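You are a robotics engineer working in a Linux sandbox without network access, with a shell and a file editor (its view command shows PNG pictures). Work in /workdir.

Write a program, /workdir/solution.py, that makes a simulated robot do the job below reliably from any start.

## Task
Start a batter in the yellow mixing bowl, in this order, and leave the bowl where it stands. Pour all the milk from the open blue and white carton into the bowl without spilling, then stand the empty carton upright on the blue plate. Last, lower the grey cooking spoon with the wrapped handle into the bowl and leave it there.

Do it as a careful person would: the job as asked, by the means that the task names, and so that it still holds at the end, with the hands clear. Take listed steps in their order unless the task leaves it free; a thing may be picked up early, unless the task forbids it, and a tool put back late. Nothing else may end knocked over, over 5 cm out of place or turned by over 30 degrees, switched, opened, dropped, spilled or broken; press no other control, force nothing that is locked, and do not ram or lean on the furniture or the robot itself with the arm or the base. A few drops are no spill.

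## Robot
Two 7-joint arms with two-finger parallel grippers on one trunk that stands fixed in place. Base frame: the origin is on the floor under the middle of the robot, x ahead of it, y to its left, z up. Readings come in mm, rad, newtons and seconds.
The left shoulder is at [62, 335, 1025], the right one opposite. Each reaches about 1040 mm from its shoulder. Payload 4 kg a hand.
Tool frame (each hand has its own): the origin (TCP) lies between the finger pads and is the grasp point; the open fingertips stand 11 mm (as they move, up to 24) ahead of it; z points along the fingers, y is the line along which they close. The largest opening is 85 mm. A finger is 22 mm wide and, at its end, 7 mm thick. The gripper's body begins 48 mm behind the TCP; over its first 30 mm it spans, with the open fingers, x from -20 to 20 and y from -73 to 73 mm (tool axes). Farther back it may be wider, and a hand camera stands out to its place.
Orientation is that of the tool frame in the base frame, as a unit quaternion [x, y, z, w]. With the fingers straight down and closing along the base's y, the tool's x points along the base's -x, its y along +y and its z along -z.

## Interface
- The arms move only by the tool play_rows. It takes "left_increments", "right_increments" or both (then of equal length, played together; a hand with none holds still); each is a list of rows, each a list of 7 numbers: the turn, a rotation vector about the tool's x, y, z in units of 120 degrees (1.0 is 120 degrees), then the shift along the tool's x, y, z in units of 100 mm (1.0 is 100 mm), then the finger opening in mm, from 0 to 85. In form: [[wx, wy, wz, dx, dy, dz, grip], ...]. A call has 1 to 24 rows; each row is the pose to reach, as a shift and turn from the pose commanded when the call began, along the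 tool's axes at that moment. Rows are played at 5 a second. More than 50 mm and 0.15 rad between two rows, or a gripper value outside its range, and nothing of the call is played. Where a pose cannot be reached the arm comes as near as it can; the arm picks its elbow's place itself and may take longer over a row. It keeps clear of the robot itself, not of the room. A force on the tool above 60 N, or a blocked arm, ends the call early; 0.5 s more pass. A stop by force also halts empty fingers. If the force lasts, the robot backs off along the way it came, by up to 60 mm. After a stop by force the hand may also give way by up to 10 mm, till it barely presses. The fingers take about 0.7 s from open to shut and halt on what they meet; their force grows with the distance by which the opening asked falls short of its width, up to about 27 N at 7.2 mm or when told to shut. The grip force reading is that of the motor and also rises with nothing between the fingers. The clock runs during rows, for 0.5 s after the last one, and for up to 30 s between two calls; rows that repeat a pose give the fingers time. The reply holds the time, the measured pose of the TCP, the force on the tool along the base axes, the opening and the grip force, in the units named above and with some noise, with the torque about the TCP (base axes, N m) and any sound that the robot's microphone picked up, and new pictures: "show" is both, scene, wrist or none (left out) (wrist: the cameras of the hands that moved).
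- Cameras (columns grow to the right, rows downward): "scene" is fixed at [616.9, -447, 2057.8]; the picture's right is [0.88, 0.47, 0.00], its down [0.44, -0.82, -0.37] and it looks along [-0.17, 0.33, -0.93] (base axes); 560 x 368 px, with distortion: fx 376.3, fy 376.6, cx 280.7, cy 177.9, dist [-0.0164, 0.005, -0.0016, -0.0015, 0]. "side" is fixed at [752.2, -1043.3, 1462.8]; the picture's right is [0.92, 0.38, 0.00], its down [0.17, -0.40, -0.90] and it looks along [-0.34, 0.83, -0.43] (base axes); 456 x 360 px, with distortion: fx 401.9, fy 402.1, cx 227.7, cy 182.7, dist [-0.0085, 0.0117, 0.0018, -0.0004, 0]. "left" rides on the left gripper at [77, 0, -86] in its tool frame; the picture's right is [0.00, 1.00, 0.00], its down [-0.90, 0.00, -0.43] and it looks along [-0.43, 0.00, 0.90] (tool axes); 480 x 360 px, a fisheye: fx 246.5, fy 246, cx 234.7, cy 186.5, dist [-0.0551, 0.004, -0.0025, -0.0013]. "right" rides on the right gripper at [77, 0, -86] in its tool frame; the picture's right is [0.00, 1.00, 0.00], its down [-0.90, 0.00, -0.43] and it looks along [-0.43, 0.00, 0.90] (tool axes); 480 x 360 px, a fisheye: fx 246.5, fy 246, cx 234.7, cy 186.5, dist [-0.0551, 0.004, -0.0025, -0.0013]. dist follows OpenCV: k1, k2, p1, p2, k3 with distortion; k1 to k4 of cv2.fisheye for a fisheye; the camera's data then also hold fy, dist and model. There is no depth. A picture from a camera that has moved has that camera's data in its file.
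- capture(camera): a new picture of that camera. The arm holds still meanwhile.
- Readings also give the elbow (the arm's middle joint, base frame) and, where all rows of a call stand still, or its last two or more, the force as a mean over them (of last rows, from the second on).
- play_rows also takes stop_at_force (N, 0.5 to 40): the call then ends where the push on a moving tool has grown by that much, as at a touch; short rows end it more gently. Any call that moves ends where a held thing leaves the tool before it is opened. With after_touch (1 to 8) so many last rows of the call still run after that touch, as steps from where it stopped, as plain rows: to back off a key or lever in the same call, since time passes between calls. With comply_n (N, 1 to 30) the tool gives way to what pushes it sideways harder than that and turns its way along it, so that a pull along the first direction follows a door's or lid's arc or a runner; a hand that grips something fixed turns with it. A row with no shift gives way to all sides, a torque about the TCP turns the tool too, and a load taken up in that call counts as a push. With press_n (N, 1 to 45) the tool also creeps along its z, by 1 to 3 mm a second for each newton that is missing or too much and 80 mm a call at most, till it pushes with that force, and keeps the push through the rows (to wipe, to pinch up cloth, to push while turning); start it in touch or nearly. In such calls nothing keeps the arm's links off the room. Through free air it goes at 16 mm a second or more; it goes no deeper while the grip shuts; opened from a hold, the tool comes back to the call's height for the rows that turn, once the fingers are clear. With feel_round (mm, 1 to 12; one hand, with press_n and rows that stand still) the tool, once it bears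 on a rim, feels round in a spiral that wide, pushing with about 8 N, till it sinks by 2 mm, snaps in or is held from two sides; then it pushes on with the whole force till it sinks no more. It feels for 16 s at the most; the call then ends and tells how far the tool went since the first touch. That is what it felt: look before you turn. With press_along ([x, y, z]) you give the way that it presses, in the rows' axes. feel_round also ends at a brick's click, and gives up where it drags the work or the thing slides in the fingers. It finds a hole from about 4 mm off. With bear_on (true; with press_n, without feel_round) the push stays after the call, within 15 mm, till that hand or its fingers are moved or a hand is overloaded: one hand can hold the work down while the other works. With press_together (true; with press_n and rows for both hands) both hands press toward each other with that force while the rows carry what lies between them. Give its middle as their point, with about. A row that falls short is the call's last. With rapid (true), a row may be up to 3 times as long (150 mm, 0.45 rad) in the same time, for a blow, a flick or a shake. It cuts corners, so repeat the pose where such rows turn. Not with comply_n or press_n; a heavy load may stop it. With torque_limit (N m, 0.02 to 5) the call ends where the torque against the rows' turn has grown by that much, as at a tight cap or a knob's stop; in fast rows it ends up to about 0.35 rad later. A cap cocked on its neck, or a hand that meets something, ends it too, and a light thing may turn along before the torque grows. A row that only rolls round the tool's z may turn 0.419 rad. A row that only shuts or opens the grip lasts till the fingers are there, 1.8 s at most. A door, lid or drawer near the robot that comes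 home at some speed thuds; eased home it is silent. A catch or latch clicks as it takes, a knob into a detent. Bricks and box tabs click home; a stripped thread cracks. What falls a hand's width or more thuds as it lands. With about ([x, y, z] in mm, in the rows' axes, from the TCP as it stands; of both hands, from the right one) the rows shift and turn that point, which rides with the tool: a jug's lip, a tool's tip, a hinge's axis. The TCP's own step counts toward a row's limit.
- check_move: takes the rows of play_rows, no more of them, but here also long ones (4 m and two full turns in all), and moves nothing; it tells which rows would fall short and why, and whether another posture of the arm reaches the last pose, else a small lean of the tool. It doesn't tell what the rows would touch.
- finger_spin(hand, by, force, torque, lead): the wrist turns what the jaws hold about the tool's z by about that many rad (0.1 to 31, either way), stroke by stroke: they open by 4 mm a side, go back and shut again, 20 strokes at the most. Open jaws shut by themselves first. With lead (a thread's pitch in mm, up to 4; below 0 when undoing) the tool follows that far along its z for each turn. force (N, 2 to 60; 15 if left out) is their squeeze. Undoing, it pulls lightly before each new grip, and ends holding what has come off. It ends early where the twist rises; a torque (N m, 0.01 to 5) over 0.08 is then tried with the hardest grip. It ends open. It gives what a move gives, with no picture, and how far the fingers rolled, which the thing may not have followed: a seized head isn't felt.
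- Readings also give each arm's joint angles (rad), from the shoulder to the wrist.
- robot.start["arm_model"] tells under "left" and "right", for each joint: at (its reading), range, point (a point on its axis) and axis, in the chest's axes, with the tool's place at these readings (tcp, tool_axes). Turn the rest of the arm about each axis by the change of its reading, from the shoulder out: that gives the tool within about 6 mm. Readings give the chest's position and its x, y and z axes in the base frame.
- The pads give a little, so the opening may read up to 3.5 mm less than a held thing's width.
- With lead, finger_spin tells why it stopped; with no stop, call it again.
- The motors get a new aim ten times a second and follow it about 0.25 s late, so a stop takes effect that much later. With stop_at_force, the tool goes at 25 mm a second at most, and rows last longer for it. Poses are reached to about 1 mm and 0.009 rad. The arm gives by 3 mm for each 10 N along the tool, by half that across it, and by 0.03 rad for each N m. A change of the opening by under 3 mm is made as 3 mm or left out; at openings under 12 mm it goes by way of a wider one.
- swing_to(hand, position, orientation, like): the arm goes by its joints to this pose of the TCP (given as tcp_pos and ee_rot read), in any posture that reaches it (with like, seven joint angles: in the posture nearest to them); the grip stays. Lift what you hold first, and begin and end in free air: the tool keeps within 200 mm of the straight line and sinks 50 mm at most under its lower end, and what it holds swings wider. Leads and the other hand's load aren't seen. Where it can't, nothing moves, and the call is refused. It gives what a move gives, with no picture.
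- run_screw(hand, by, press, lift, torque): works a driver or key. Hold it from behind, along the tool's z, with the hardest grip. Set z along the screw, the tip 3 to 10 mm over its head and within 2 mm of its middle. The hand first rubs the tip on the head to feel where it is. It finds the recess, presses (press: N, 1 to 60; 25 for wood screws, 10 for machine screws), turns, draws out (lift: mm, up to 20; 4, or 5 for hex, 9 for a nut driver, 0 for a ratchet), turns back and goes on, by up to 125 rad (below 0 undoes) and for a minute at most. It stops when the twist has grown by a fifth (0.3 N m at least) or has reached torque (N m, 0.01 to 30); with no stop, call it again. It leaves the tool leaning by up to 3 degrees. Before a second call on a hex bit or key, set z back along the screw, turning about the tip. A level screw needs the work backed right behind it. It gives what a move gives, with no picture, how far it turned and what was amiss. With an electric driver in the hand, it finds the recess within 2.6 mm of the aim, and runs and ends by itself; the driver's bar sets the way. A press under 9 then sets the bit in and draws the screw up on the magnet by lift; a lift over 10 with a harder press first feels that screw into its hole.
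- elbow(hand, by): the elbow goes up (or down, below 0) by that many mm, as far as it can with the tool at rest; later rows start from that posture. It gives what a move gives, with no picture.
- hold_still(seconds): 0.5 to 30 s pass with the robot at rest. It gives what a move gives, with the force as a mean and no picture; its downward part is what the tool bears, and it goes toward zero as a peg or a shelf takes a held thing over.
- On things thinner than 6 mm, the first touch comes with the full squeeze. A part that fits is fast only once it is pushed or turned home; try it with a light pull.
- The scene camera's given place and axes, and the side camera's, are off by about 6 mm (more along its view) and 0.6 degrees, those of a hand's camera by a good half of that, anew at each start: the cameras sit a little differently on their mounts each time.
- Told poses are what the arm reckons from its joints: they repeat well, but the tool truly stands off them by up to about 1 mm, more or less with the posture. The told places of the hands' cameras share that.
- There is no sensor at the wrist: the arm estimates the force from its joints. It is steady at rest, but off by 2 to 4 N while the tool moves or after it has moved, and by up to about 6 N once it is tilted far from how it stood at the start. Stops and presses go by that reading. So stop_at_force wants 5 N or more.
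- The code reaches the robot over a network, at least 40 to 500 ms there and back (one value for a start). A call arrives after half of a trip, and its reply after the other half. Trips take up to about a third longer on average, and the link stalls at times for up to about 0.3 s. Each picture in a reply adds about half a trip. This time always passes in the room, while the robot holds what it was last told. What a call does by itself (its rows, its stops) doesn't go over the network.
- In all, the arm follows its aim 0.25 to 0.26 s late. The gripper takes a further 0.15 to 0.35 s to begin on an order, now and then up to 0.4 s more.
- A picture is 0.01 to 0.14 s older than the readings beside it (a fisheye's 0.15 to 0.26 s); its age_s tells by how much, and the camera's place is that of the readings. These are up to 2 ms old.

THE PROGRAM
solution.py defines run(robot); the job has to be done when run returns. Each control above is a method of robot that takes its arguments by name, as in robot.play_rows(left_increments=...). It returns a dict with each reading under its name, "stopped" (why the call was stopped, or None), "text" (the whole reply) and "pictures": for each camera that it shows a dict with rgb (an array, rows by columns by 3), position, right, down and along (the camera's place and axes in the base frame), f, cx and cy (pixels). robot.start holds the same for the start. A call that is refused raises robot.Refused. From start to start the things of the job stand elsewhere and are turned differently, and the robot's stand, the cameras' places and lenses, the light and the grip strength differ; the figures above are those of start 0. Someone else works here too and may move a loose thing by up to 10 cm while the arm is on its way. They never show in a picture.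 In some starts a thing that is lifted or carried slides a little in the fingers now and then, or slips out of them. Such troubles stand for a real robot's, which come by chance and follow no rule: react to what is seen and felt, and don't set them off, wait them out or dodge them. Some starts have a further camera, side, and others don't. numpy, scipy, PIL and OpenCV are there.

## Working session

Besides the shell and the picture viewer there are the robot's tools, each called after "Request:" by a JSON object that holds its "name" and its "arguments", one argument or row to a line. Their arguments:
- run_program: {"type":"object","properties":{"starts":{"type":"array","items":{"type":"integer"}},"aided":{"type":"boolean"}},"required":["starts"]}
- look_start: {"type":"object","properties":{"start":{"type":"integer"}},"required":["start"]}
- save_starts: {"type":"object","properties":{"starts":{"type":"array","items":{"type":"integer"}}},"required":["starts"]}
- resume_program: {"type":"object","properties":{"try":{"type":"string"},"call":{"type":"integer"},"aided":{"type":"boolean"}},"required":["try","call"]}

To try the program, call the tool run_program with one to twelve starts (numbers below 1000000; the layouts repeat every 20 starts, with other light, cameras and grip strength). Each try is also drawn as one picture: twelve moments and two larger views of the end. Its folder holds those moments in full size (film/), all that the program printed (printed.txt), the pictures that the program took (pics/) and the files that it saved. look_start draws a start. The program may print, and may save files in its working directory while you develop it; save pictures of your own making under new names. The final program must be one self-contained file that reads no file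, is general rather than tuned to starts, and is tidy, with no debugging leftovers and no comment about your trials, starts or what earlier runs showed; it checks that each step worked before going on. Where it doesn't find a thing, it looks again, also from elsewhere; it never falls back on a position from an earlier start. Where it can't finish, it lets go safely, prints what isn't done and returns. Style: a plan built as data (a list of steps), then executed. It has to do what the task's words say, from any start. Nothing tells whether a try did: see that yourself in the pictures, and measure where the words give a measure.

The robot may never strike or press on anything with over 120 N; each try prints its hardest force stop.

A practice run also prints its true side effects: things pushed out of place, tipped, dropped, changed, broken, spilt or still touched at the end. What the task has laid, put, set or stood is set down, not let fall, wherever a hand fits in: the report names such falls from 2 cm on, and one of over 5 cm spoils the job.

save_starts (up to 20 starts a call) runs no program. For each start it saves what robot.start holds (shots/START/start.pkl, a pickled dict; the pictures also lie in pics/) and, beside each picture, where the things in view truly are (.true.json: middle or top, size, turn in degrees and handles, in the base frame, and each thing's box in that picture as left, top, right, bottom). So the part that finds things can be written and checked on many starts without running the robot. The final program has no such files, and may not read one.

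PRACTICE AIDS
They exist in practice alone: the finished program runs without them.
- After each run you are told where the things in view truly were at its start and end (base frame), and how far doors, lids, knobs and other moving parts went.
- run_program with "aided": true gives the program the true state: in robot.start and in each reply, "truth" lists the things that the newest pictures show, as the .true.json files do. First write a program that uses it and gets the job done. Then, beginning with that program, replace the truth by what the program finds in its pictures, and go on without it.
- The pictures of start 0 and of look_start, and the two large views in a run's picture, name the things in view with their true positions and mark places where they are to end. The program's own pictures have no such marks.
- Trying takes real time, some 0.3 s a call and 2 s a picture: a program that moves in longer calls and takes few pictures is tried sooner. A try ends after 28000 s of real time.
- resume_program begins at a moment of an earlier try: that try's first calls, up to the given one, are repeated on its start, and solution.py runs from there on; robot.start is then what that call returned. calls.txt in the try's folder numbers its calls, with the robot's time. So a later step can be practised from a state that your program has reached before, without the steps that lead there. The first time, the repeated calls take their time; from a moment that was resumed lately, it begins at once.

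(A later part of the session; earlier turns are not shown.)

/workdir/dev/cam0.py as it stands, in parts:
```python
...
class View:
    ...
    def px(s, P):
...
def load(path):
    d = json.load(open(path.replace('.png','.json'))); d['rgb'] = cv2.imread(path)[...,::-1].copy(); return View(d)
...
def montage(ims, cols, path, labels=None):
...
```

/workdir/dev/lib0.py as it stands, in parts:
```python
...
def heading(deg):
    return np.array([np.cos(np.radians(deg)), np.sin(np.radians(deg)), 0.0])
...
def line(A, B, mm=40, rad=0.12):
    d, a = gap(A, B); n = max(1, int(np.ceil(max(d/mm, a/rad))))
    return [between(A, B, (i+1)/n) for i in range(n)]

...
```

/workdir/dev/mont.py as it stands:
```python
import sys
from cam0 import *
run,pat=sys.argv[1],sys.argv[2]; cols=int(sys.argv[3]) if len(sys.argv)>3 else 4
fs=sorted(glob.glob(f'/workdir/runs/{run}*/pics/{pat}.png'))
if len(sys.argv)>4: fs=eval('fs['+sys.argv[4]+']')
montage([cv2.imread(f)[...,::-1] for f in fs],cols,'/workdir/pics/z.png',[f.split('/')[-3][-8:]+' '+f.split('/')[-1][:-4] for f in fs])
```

```bash
cd /workdir/dev; grep -v '^left_\|^right_\|^chest' ../runs/003*/printed.txt | sed 's/np.float64//g; s/el \[.*//; s/.name.: .blue milk carton., //'; python3 mont.py 003 '0*_left' 4 1:
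```

```text
L t 13.8 p [604.5, 238.0, 1060.3] q [-0.422, 1.15, -0.274, 0.918, 2.053, -1.967, -1.065] F [1.4, 0.3, 2.2] M [0.59, -0.02, -0.2] w 85.1 0.1 
pre t 27.4 p [564.6, -504.8, 945.0] q [-1.084, 1.401, -0.806, 0.901, -0.485, 1.745, 2.039] F [4.2, -1.9, 0.8] M [-0.26, -0.13, 0.64] w 85.1 0.1 
at t 29.6 p [577.5, -425.3, 944.8] q [-1.058, 1.34, -0.833, 1.152, -0.515, 1.515, 2.098] F [4.7, -3.4, 2.5] M [-0.48, -0.03, 0.64] w 85.1 0.0 
at t 31.2 p [577.6, -425.6, 944.7] q [-1.059, 1.34, -0.833, 1.154, -0.515, 1.515, 2.098] F [4.9, -3.5, 2.4] M [-0.47, -0.02, 0.68] w 85.1 0.0 
grip t 32.9 p [577.5, -425.7, 944.7] q [-1.059, 1.34, -0.833, 1.152, -0.515, 1.515, 2.096] F [5.6, -4.4, 2.0] M [-0.36, -0.09, 0.69] w 72.6 29.8 
lift t 34.5 p [577.4, -425.6, 974.8] q [-1.072, 1.29, -0.852, 1.173, -0.538, 1.517, 2.065] F [4.8, -2.8, -3.4] M [-0.37, -0.06, 0.7] w 71.8 29.7 
lift t 36.0 p [577.4, -425.8, 974.6] q [-1.072, 1.29, -0.852, 1.171, -0.538, 1.517, 2.066] F [4.8, -2.9, -3.5] M [-0.35, -0.04, 0.7] w 71.8 29.8 
time: 36.0
lift t 38.2 p [577.8, -426.2, 1095.5] q [-1.086, 1.117, -0.922, 1.131, -0.623, 1.59, 1.887] F [2.6, -1.5, -3.8] M [-0.3, -0.13, 0.46] w 71.8 29.7 
over t 43.0 p [610.1, -46.8, 1078.4] q [-0.733, 1.204, -1.407, 1.901, -1.637, 0.18, 2.911] F [4.4, -2.1, -3.1] M [-0.25, -0.13, 0.77] w 73.0 29.8 
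tilt 30 t 48.4 p [655.5, -68.3, 1086.4] q [-0.733, 1.251, -1.44, 1.785, -1.189, 0.143, 3.004] F [3.3, -1.4, -3.2] M [-0.26, -0.1, 0.49] w 73.0 29.7 
     ((0.6848784347110793), 0.0032215755641906768) []
    {'centre': [656.0, -66.0, 1086.0], 'size': [74.0, 74.0, 197.0], 'yaw': -115.0, 'tilt': 30, 'foot_top_z': [980.0, 1192.0]}
   held t 51.1 p [655.4, -68.2, 1086.3] q [-0.733, 1.251, -1.44, 1.785, -1.19, 0.143, 3.005] F [3.2, -1.6, -3.6] M [-0.2, -0.15, 0.5] w 73.0 29.8 
tilt 45 t 54.1 p [671.4, -75.9, 1049.7] q [-0.731, 1.426, -1.503, 1.77, -0.778, 0.056, 3.011] F [3.3, -3.1, -2.1] M [-0.23, -0.02, 0.66] w 73.0 29.9 
     ((0.4807370443698215), 0.0012507412345397024) []
    {'centre': [672.0, -74.0, 1049.0], 'size': [74.0, 74.0, 197.0], 'yaw': -116.0, 'tilt': 45, 'foot_top_z': [951.0, 1147.0]}
   held t 56.8 p [671.4, -75.9, 1049.6] q [-0.731, 1.424, -1.503, 1.77, -0.778, 0.056, 3.011] F [3.0, -3.1, -2.2] M [-0.21, -0.03, 0.62] w 73.0 29.8 
tilt 55 t 59.0 p [678.4, -78.3, 1055.7] q [-0.728, 1.442, -1.531, 1.751, -0.326, 0.047, 2.747] F [3.6, -2.6, -4.3] M [0.01, -0.13, 0.54] w 73.0 29.3 
     ((0.5390162978869474), 0.005747082422469934) []
    {'centre': [679.0, -76.0, 1055.0], 'size': [74.0, 74.0, 197.0], 'yaw': -117.0, 'tilt': 55, 'foot_top_z': [966.0, 1144.0]}
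   held t 61.8 p [678.4, -78.3, 1055.7] q [-0.728, 1.442, -1.531, 1.752, -0.328, 0.047, 2.749] F [3.4, -2.6, -4.2] M [0.0, -0.12, 0.54] w 73.0 29.7 
tilt 65 t 64.0 p [681.5, -80.0, 1060.0] q [-0.73, 1.463, -1.55, 1.749, -0.23, 0.037, 2.831] F [3.2, -2.9, -3.1] M [-0.08, -0.1, 0.6] w 73.0 29.8 
     ((0.43407789044831957), 0.004227814994485415) []
    {'centre': [682.0, -78.0, 1059.0], 'size': [74.0, 74.0, 197.0], 'yaw': -117.0, 'tilt': 65, 'foot_top_z': [982.0, 1137.0]}
   held t 66.7 p [681.5, -80.0, 1059.7] q [-0.73, 1.463, -1.55, 1.749, -0.23, 0.038, 2.831] F [3.1, -3.2, -3.5] M [0.03, -0.09, 0.59] w 73.0 29.6 
tilt 75 t 68.9 p [682.3, -80.7, 1061.7] q [-0.728, 1.48, -1.564, 1.752, -0.124, 0.024, 2.918] F [3.6, -2.9, -3.7] M [-0.2, -0.23, 0.61] w 73.0 29.8 
     ((0.7123213048577359), 0.0032123166272921594) []
    {'centre': [683.0, -79.0, 1061.0], 'size': [74.0, 74.0, 197.0], 'yaw': -118.0, 'tilt': 75, 'foot_top_z': [999.0, 1124.0]}
   held t 71.6 p [682.5, -80.8, 1062.1] q [-0.728, 1.475, -1.562, 1.752, -0.124, 0.024, 2.916] F [2.7, -3.2, -2.8] M [-0.17, -0.02, 0.51] w 73.0 29.0 
tilt 80 t 73.0 p [683.1, -80.0, 1055.2] q [-0.726, 1.506, -1.567, 1.749, -0.065, 0.031, 2.967] F [5.2, -2.0, -4.1] M [-0.09, -0.12, 0.85] w 73.0 29.6 
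     ((0.9175207025670421), 0.00564402748344358) []
    {'centre': [684.0, -78.0, 1054.0], 'size': [74.0, 74.0, 197.0], 'yaw': -118.0, 'tilt': 80, 'foot_top_z': [999.0, 1110.0]}
   held t 75.8 p [683.2, -80.1, 1054.7] q [-0.726, 1.508, -1.567, 1.747, -0.063, 0.031, 2.967] F [5.3, -1.9, -3.9] M [-0.11, -0.13, 0.83] w 73.0 29.9 
tilt 85 t 77.2 p [681.3, -80.8, 1058.1] q [-0.73, 1.513, -1.576, 1.765, -0.01, 0.009, 3.007] F [4.3, -2.4, -3.4] M [-0.3, -0.13, 0.75] w 73.0 29.7 
     ((0.8648064191656194), 0.005148626475207966) []
    {'centre': [682.0, -79.0, 1057.0], 'size': [74.0, 74.0, 197.0], 'yaw': -118.0, 'tilt': 85, 'foot_top_z': [1010.0, 1104.0]}
   held t 79.9 p [681.4, -80.9, 1057.9] q [-0.73, 1.518, -1.578, 1.765, -0.003, 0.009, 3.014] F [3.6, -3.4, -3.1] M [-0.08, -0.2, 0.69] w 73.0 29.9 
tilt 90 t 81.4 p [679.5, -79.0, 1060.5] q [-0.728, 1.518, -1.583, 1.763, 0.04, 0.016, 3.046] F [3.7, -2.7, -1.6] M [-0.3, -0.15, 0.65] w 73.0 29.7 
     ((0.5289683907930645), 0.0043617368721909425) []
    {'centre': [680.0, -77.0, 1059.0], 'size': [74.0, 74.0, 197.0], 'yaw': -118.0, 'tilt': 90, 'foot_top_z': [1021.0, 1098.0]}
   held t 84.6 p [679.2, -78.6, 1060.2] q [-0.728, 1.52, -1.583, 1.765, 0.04, 0.014, 3.046] F [4.0, -2.3, -1.1] M [-0.31, -0.18, 0.66] w 73.0 30.1 
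tilt 95 t 86.0 p [675.0, -76.8, 1062.2] q [-0.728, 1.518, -1.585, 1.785, 0.096, -0.014, 3.081] F [4.2, -3.8, -0.5] M [-0.41, -0.07, 0.73] w 73.0 30.0 
     ((0.30088078372390564), 0.004276270001911903) []
    {'centre': [676.0, -75.0, 1061.0], 'size': [74.0, 74.0, 197.0], 'yaw': -119.0, 'tilt': 95, 'foot_top_z': [1014.0, 1108.0]}
   held t 88.7 p [675.1, -77.5, 1061.9] q [-0.73, 1.52, -1.585, 1.785, 0.096, -0.012, 3.081] F [4.5, -3.7, -0.2] M [-0.4, -0.08, 0.74] w 73.0 29.6 
tilt 100 t 90.1 p [669.7, -74.2, 1063.2] q [-0.73, 1.527, -1.59, 1.798, 0.192, -0.021, 3.079] F [3.1, -3.4, -1.8] M [-0.09, -0.42, 0.58] w 73.0 28.6 
     ((0.5346867805078898), 0.0032633365217644744) []
    {'centre': [671.0, -72.0, 1063.0], 'size': [74.0, 74.0, 197.0], 'yaw': -118.0, 'tilt': 100, 'foot_top_z': [1008.0, 1117.0]}
   held t 92.9 p [669.8, -74.2, 1063.4] q [-0.73, 1.527, -1.59, 1.798, 0.19, -0.019, 3.079] F [3.1, -3.4, -1.3] M [-0.06, -0.43, 0.55] w 73.0 28.4 
tilt 110 t 95.0 p [657.2, -68.9, 1064.5] q [-0.731, 1.525, -1.573, 1.847, 0.569, -0.08, 2.875] F [4.2, -1.7, 0.0] M [-0.22, -0.34, 0.56] w 73.0 28.4 
     ((0.20467826416881704), 0.007723380453958749) []
    {'centre': [658.0, -67.0, 1064.0], 'size': [74.0, 74.0, 197.0], 'yaw': -119.0, 'tilt': 110, 'foot_top_z': [995.0, 1132.0]}
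   held t 97.8 p [657.4, -69.0, 1064.6] q [-0.731, 1.524, -1.573, 1.845, 0.569, -0.08, 2.875] F [4.3, -1.8, 0.0] M [-0.2, -0.32, 0.59] w 73.0 28.7 
tilt 120 t 100.0 p [641.8, -61.9, 1063.9] q [-0.733, 1.456, -1.496, 1.888, 0.944, -0.169, 2.63] F [4.1, -3.0, -0.4] M [-0.26, -0.23, 0.65] w 73.0 28.0 
     ((0.5848946690962958), 0.004206294473107047) []
    {'centre': [643.0, -60.0, 1063.0], 'size': [74.0, 74.0, 197.0], 'yaw': -119.0, 'tilt': 120, 'foot_top_z': [981.0, 1145.0]}
   held t 102.7 p [642.0, -62.1, 1063.8] q [-0.733, 1.457, -1.496, 1.888, 0.946, -0.169, 2.63] F [3.9, -2.8, -0.5] M [-0.26, -0.24, 0.61] w 73.0 28.9 
tilt 135 t 105.7 p [615.0, -48.9, 1082.7] q [-0.716, 1.288, -1.363, 1.963, 1.063, -0.375, 2.658] F [3.6, -2.7, -0.9] M [-0.18, -0.46, 0.59] w 73.0 28.0 
     ((0.8003648848589462), 0.003806836639318577) []
    {'centre': [616.0, -47.0, 1082.0], 'size': [74.0, 74.0, 197.0], 'yaw': -119.0, 'tilt': 135, 'foot_top_z': [986.0, 1179.0]}
   held t 108.5 p [614.9, -48.7, 1083.8] q [-0.716, 1.286, -1.365, 1.963, 1.061, -0.374, 2.658] F [4.0, -3.2, -0.4] M [-0.29, -0.45, 0.74] w 73.0 28.5 
tilt 150 t 111.4 p [583.0, -34.0, 1095.3] q [-0.661, 1.087, -1.187, 2.051, 1.066, -0.621, 2.787] F [3.6, -3.7, 0.0] M [-0.22, -0.29, 0.56] w 73.0 27.9 
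     ((0.5657590503120602), 0.004150464662272909) []
    {'centre': [585.0, -32.0, 1095.0], 'size': [74.0, 74.0, 197.0], 'yaw': -118.0, 'tilt': 150, 'foot_top_z': [990.0, 1200.0]}
   held t 114.6 p [583.3, -34.3, 1095.2] q [-0.663, 1.089, -1.189, 2.049, 1.066, -0.621, 2.787] F [3.6, -3.6, -0.1] M [-0.23, -0.29, 0.58] w 73.0 28.2 
tilt 165 t 117.6 p [547.6, -17.9, 1100.7] q [-0.515, 0.848, -0.902, 2.143, 1.051, -0.929, 2.909] F [4.5, -4.7, 0.1] M [-0.2, -0.17, 0.94] w 73.0 28.4 
     ((0.4301134420750849), 0.007024341728248296) []
    {'centre': [549.0, -16.0, 1100.0], 'size': [74.0, 74.0, 197.0], 'yaw': -118.0, 'tilt': 165, 'foot_top_z': [994.0, 1206.0]}
   held t 120.3 p [547.7, -18.0, 1100.8] q [-0.515, 0.848, -0.904, 2.142, 1.051, -0.927, 2.909] F [4.5, -4.7, 0.0] M [-0.2, -0.15, 0.91] w 73.0 27.9 
back t 128.1 p [611.0, -47.4, 1080.0] q [-0.688, 1.025, -1.192, 1.899, 1.478, -0.422, -0.319] F [3.7, -3.9, -0.5] M [-0.07, -0.3, 0.49] w 70.7 23.6 
overplate t 131.5 p [885.3, -217.2, 1084.0] q [-0.513, 1.04, -0.894, 1.377, 0.915, -0.365, -0.072] F [2.4, -1.3, 1.2] M [-0.21, -0.18, 0.25] w 70.7 23.4 
overplate t 133.4 p [884.2, -218.2, 974.6] q [-0.469, 1.19, -0.773, 1.41, 0.866, -0.552, 0.068] F [3.6, -2.4, 0.1] M [-0.01, -0.36, 0.69] w 70.7 23.1 
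STOP time: 136.8
right joints allow a turn about the tool's z of: [6.283, -5.411]
stopped in row 14 (right hand): the force on the tool changed by as much as was asked; the commanded pose now lies on the row's line, as far along as the tool got
down t 136.8 p [883.7, -218.6, 955.5] q [-0.464, 1.227, -0.759, 1.407, 0.871, -0.586, 0.086] F [3.8, -1.5, 1.2] M [-0.04, -0.28, 0.48] w 70.7 24.2 
time: 136.8
right joints allow a turn about the tool's z of: [6.283, -5.411]
stopped in row 14 (right hand): the force on the tool changed by as much as was asked; the commanded pose now lies on the row's line, as far along as the tool got
open t 138.2 p [883.7, -218.5, 955.4] q [-0.466, 1.223, -0.763, 1.407, 0.871, -0.572, 0.073] F [3.0, -1.1, -1.1] M [0.12, -0.54, 0.42] w 85.1 0.0 
```

View /workdir/pics/z.png

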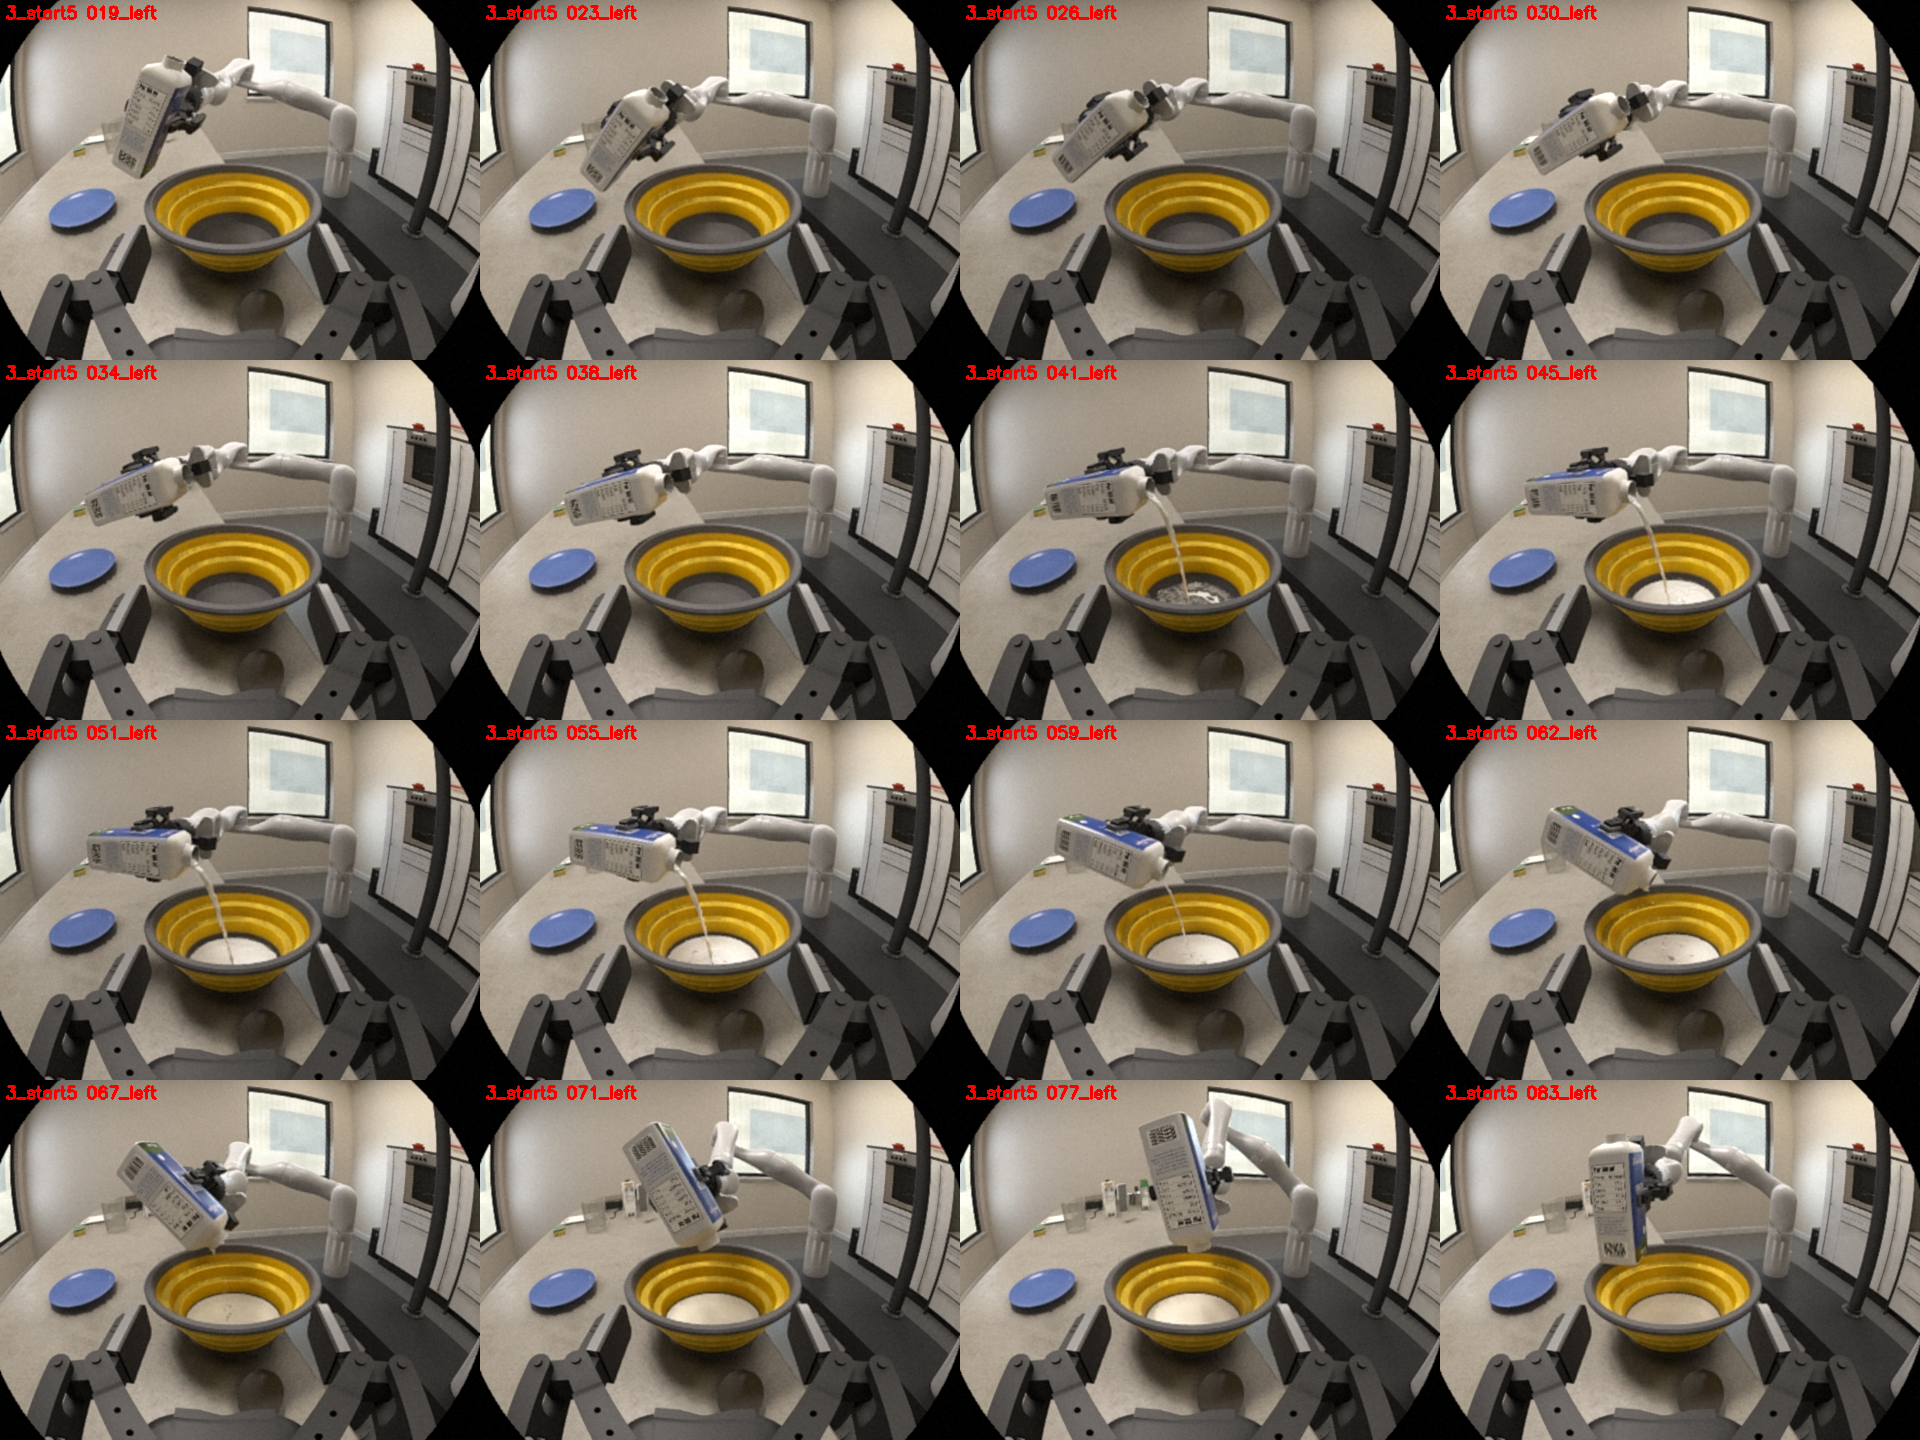

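```bash
cd /workdir/dev; cat >> cam0.py <<'E'
def rectify(v,o,a,b,ra,rb,scale,step=20):
    """picture of the plane o + s*a + t*b; s to the right, t upward"""
    ss=np.arange(ra[0],ra[1],1/scale); ts=np.arange(rb[1],rb[0],-1/scale)
    S,T=np.meshgrid(ss,ts); G=np.array(o)+S[...,None]*np.array(a)+T[...,None]*np.array(b)
    m=v.px(G).astype(np.float32); im=cv2.remap(v.rgb,m[...,0],m[...,1],cv2.INTER_CUBIC)
    ov=im.copy()
    for s in range(-1000,1000,step):
        x=int((s-ra[0])*scale); y=int((rb[1]-s)*scale)
        cv2.line(ov,(x,0),(x,im.shape[0]),(0,255,255),1); cv2.line(ov,(0,y),(im.shape[1],y),(0,255,255),1)
    im=cv2.addWeighted(im,0.75,ov,0.25,0)
    for s in range(-1000,1000,step):
        x=int((s-ra[0])*scale); y=int((rb[1]-s)*scale)
        cv2.putText(im,str(s),(x-10,im.shape[0]-4),0,0.4,(255,0,0),1); cv2.putText(im,str(s),(0,y+4),0,0.4,(255,0,0),1)
    return im
E
cat > t2.py <<'E'
from cam0 import *
from lib0 import heading,Z
d='../runs/002_start5/pics/'
h=heading(-112); n=heading(-22)
ims=[]
for k in ['028','031']:
    ims.append(rectify(load(d+k+'_left.png'),[588,258,850],h,Z,(-190,190),(-30,70),4.5))
for k in ['024','026']:
    ims.append(rectify(load(d+k+'_left.png'),[588,258,872],h,n,(-190,190),(-45,45),4.5))
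montage(ims,1,'../pics/z.png')
ims=[]
for k in ['019','021']:
    ims.append(rectify(load(d+k+'_right.png'),np.array([578,-424,850])-37*heading(80),heading(-10),Z,(-60,60),(-15,215),4,10))
    ims.append(rectify(load(d+k+'_right.png'),np.array([578,-424,850]),heading(-10),Z,(-60,60),(-15,215),4,10))
ims.append(rectify(load(d+'005_right.png'),np.array([578,-424,1015]),heading(-10),heading(80),(-60,60),(-60,60),4,10))
montage(ims,5,'../pics/z2.png')
E
python3 t2.py
```

```text
(no output)
```

View /workdir/pics/z.png

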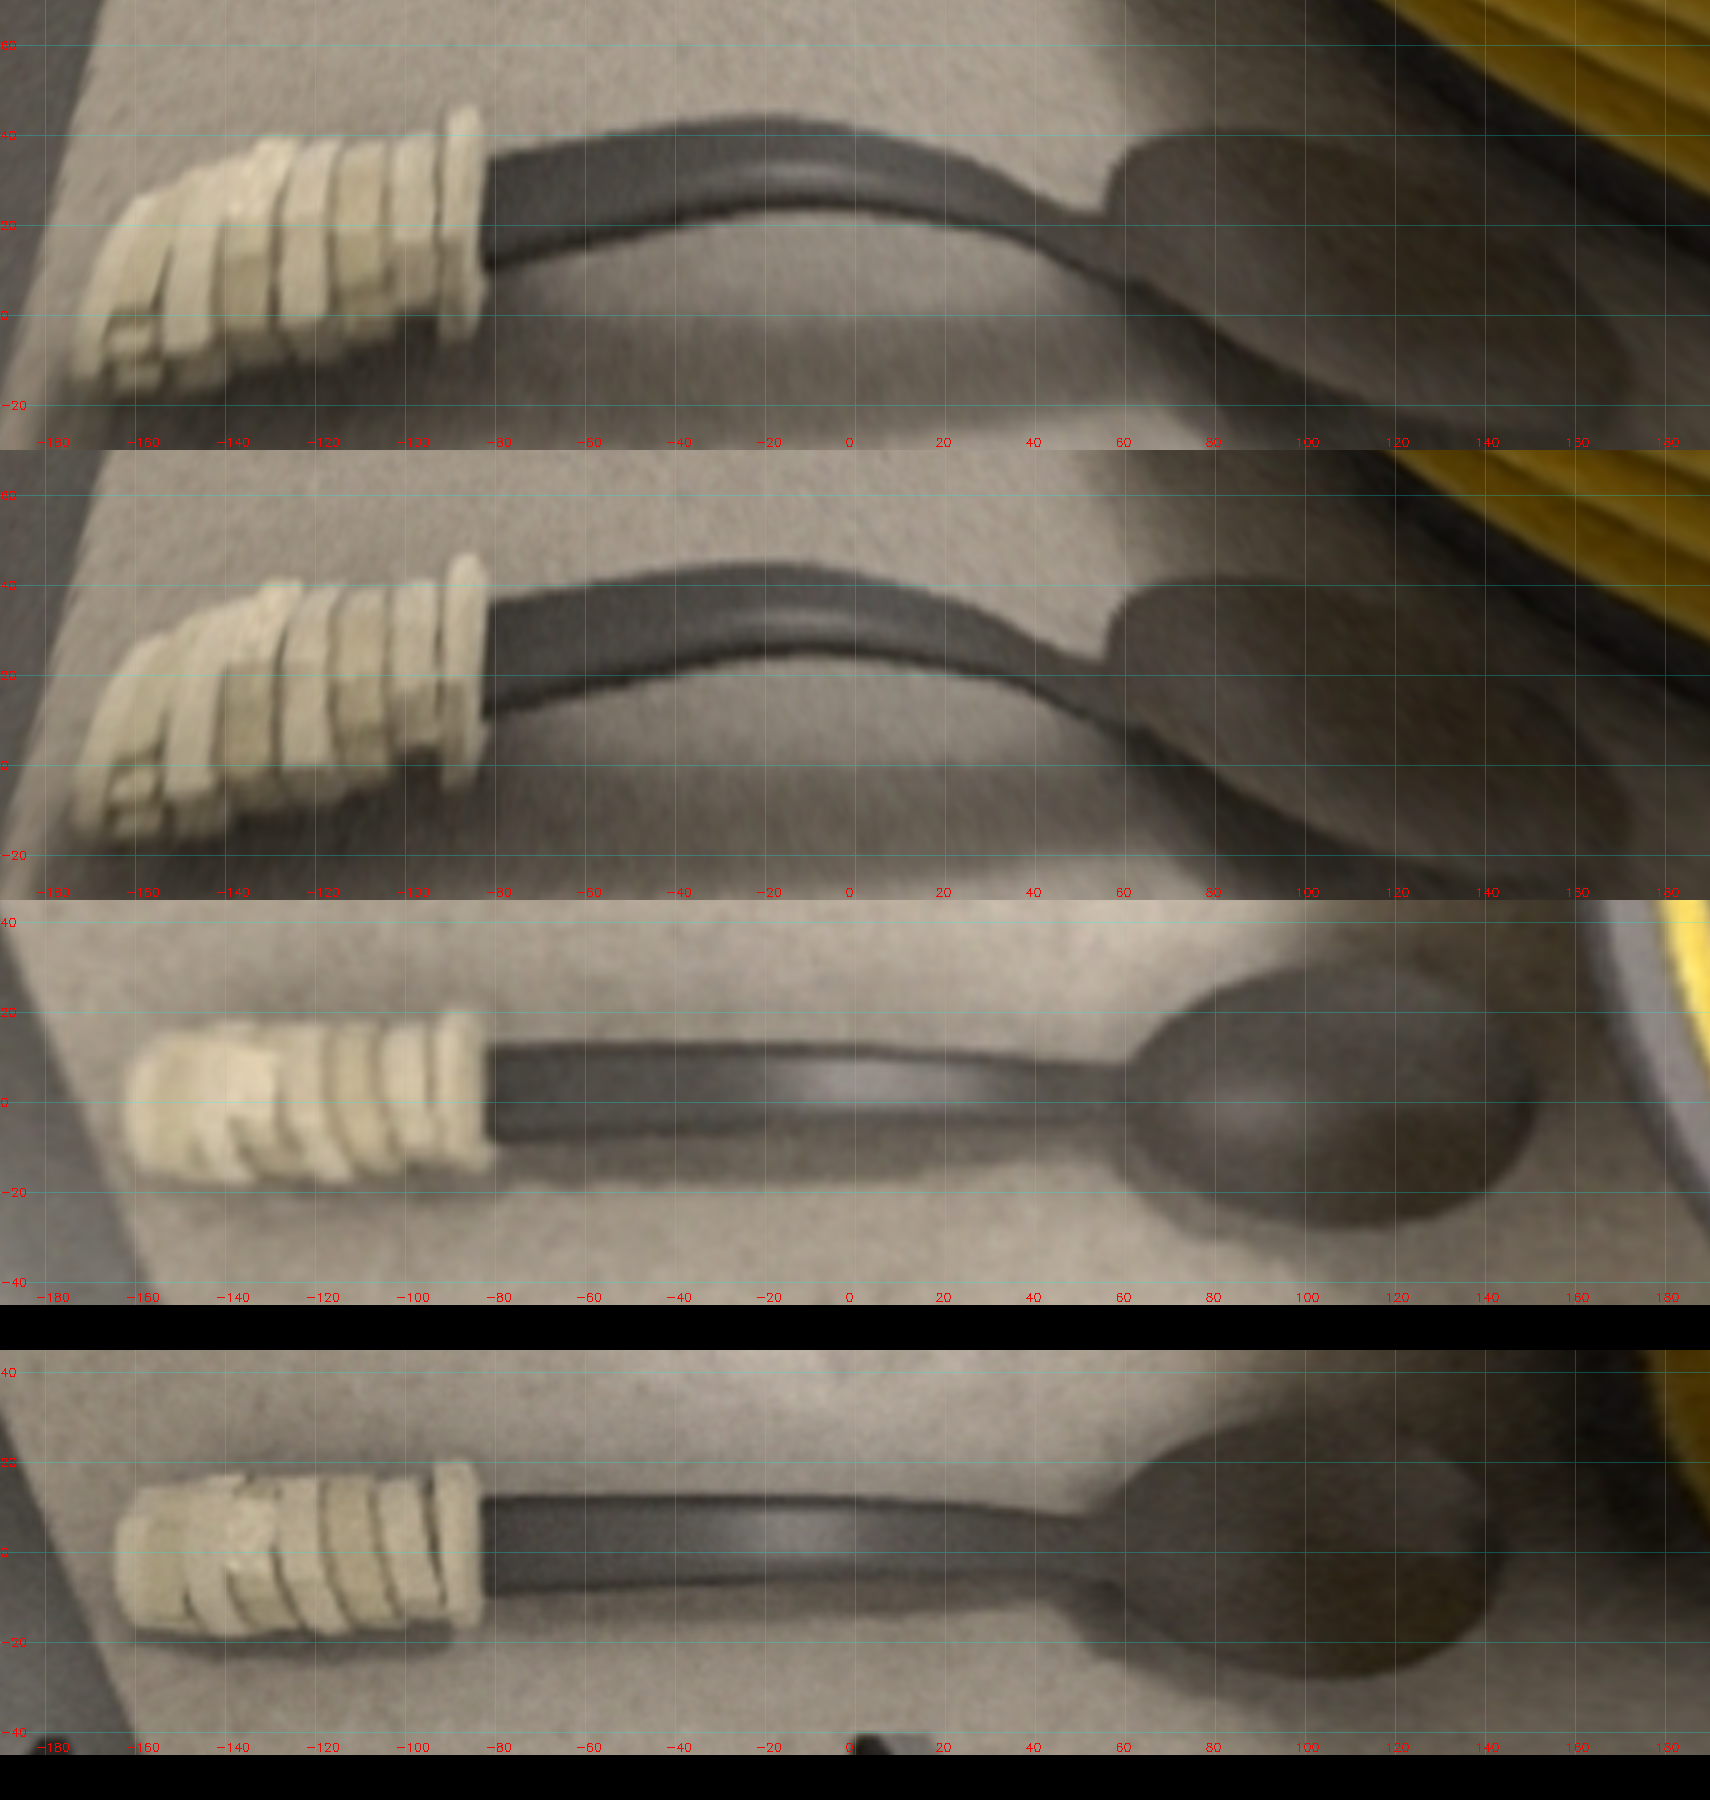

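View /workdir/pics/z2.png

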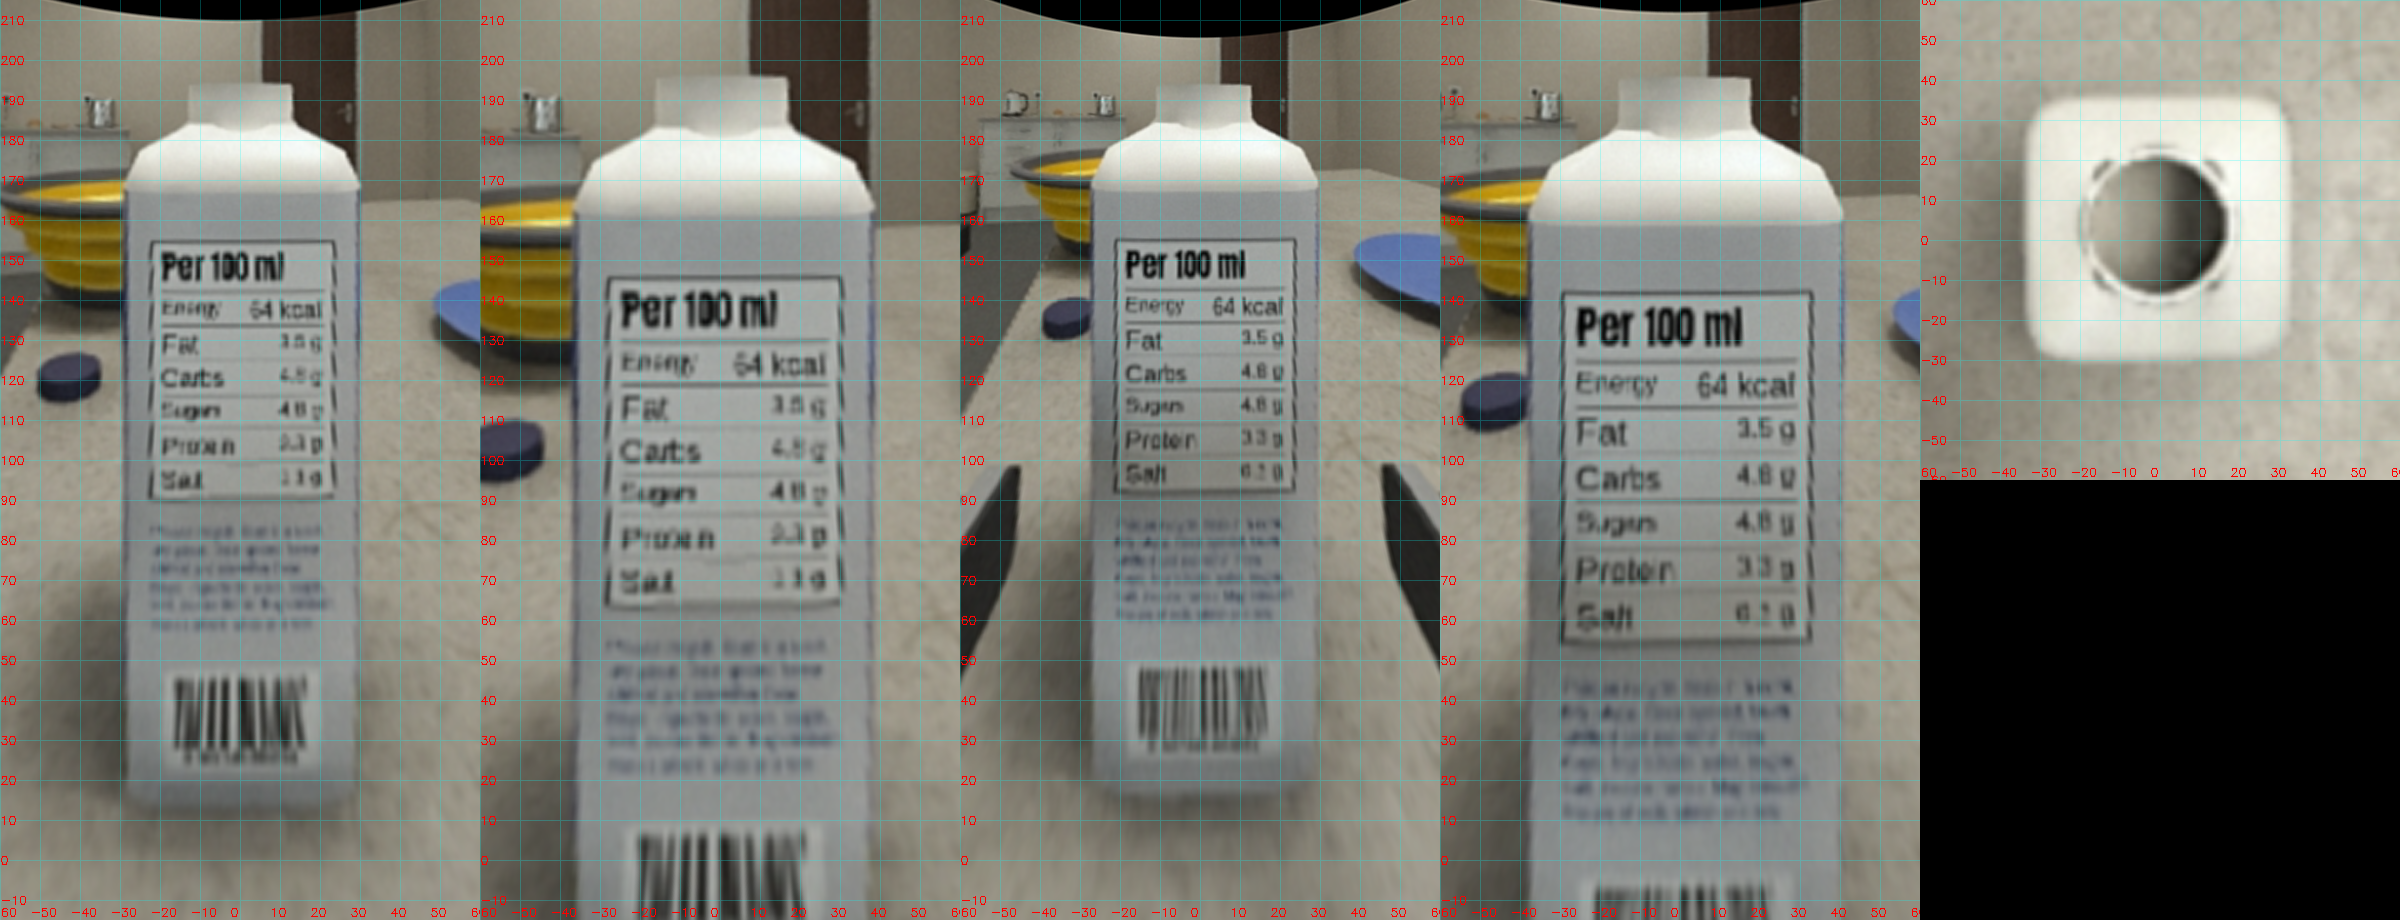

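```bash
cd /workdir/dev; python3 mont.py 003 '0*_[rs]*' 4 3:
```

```text
(no output)
```

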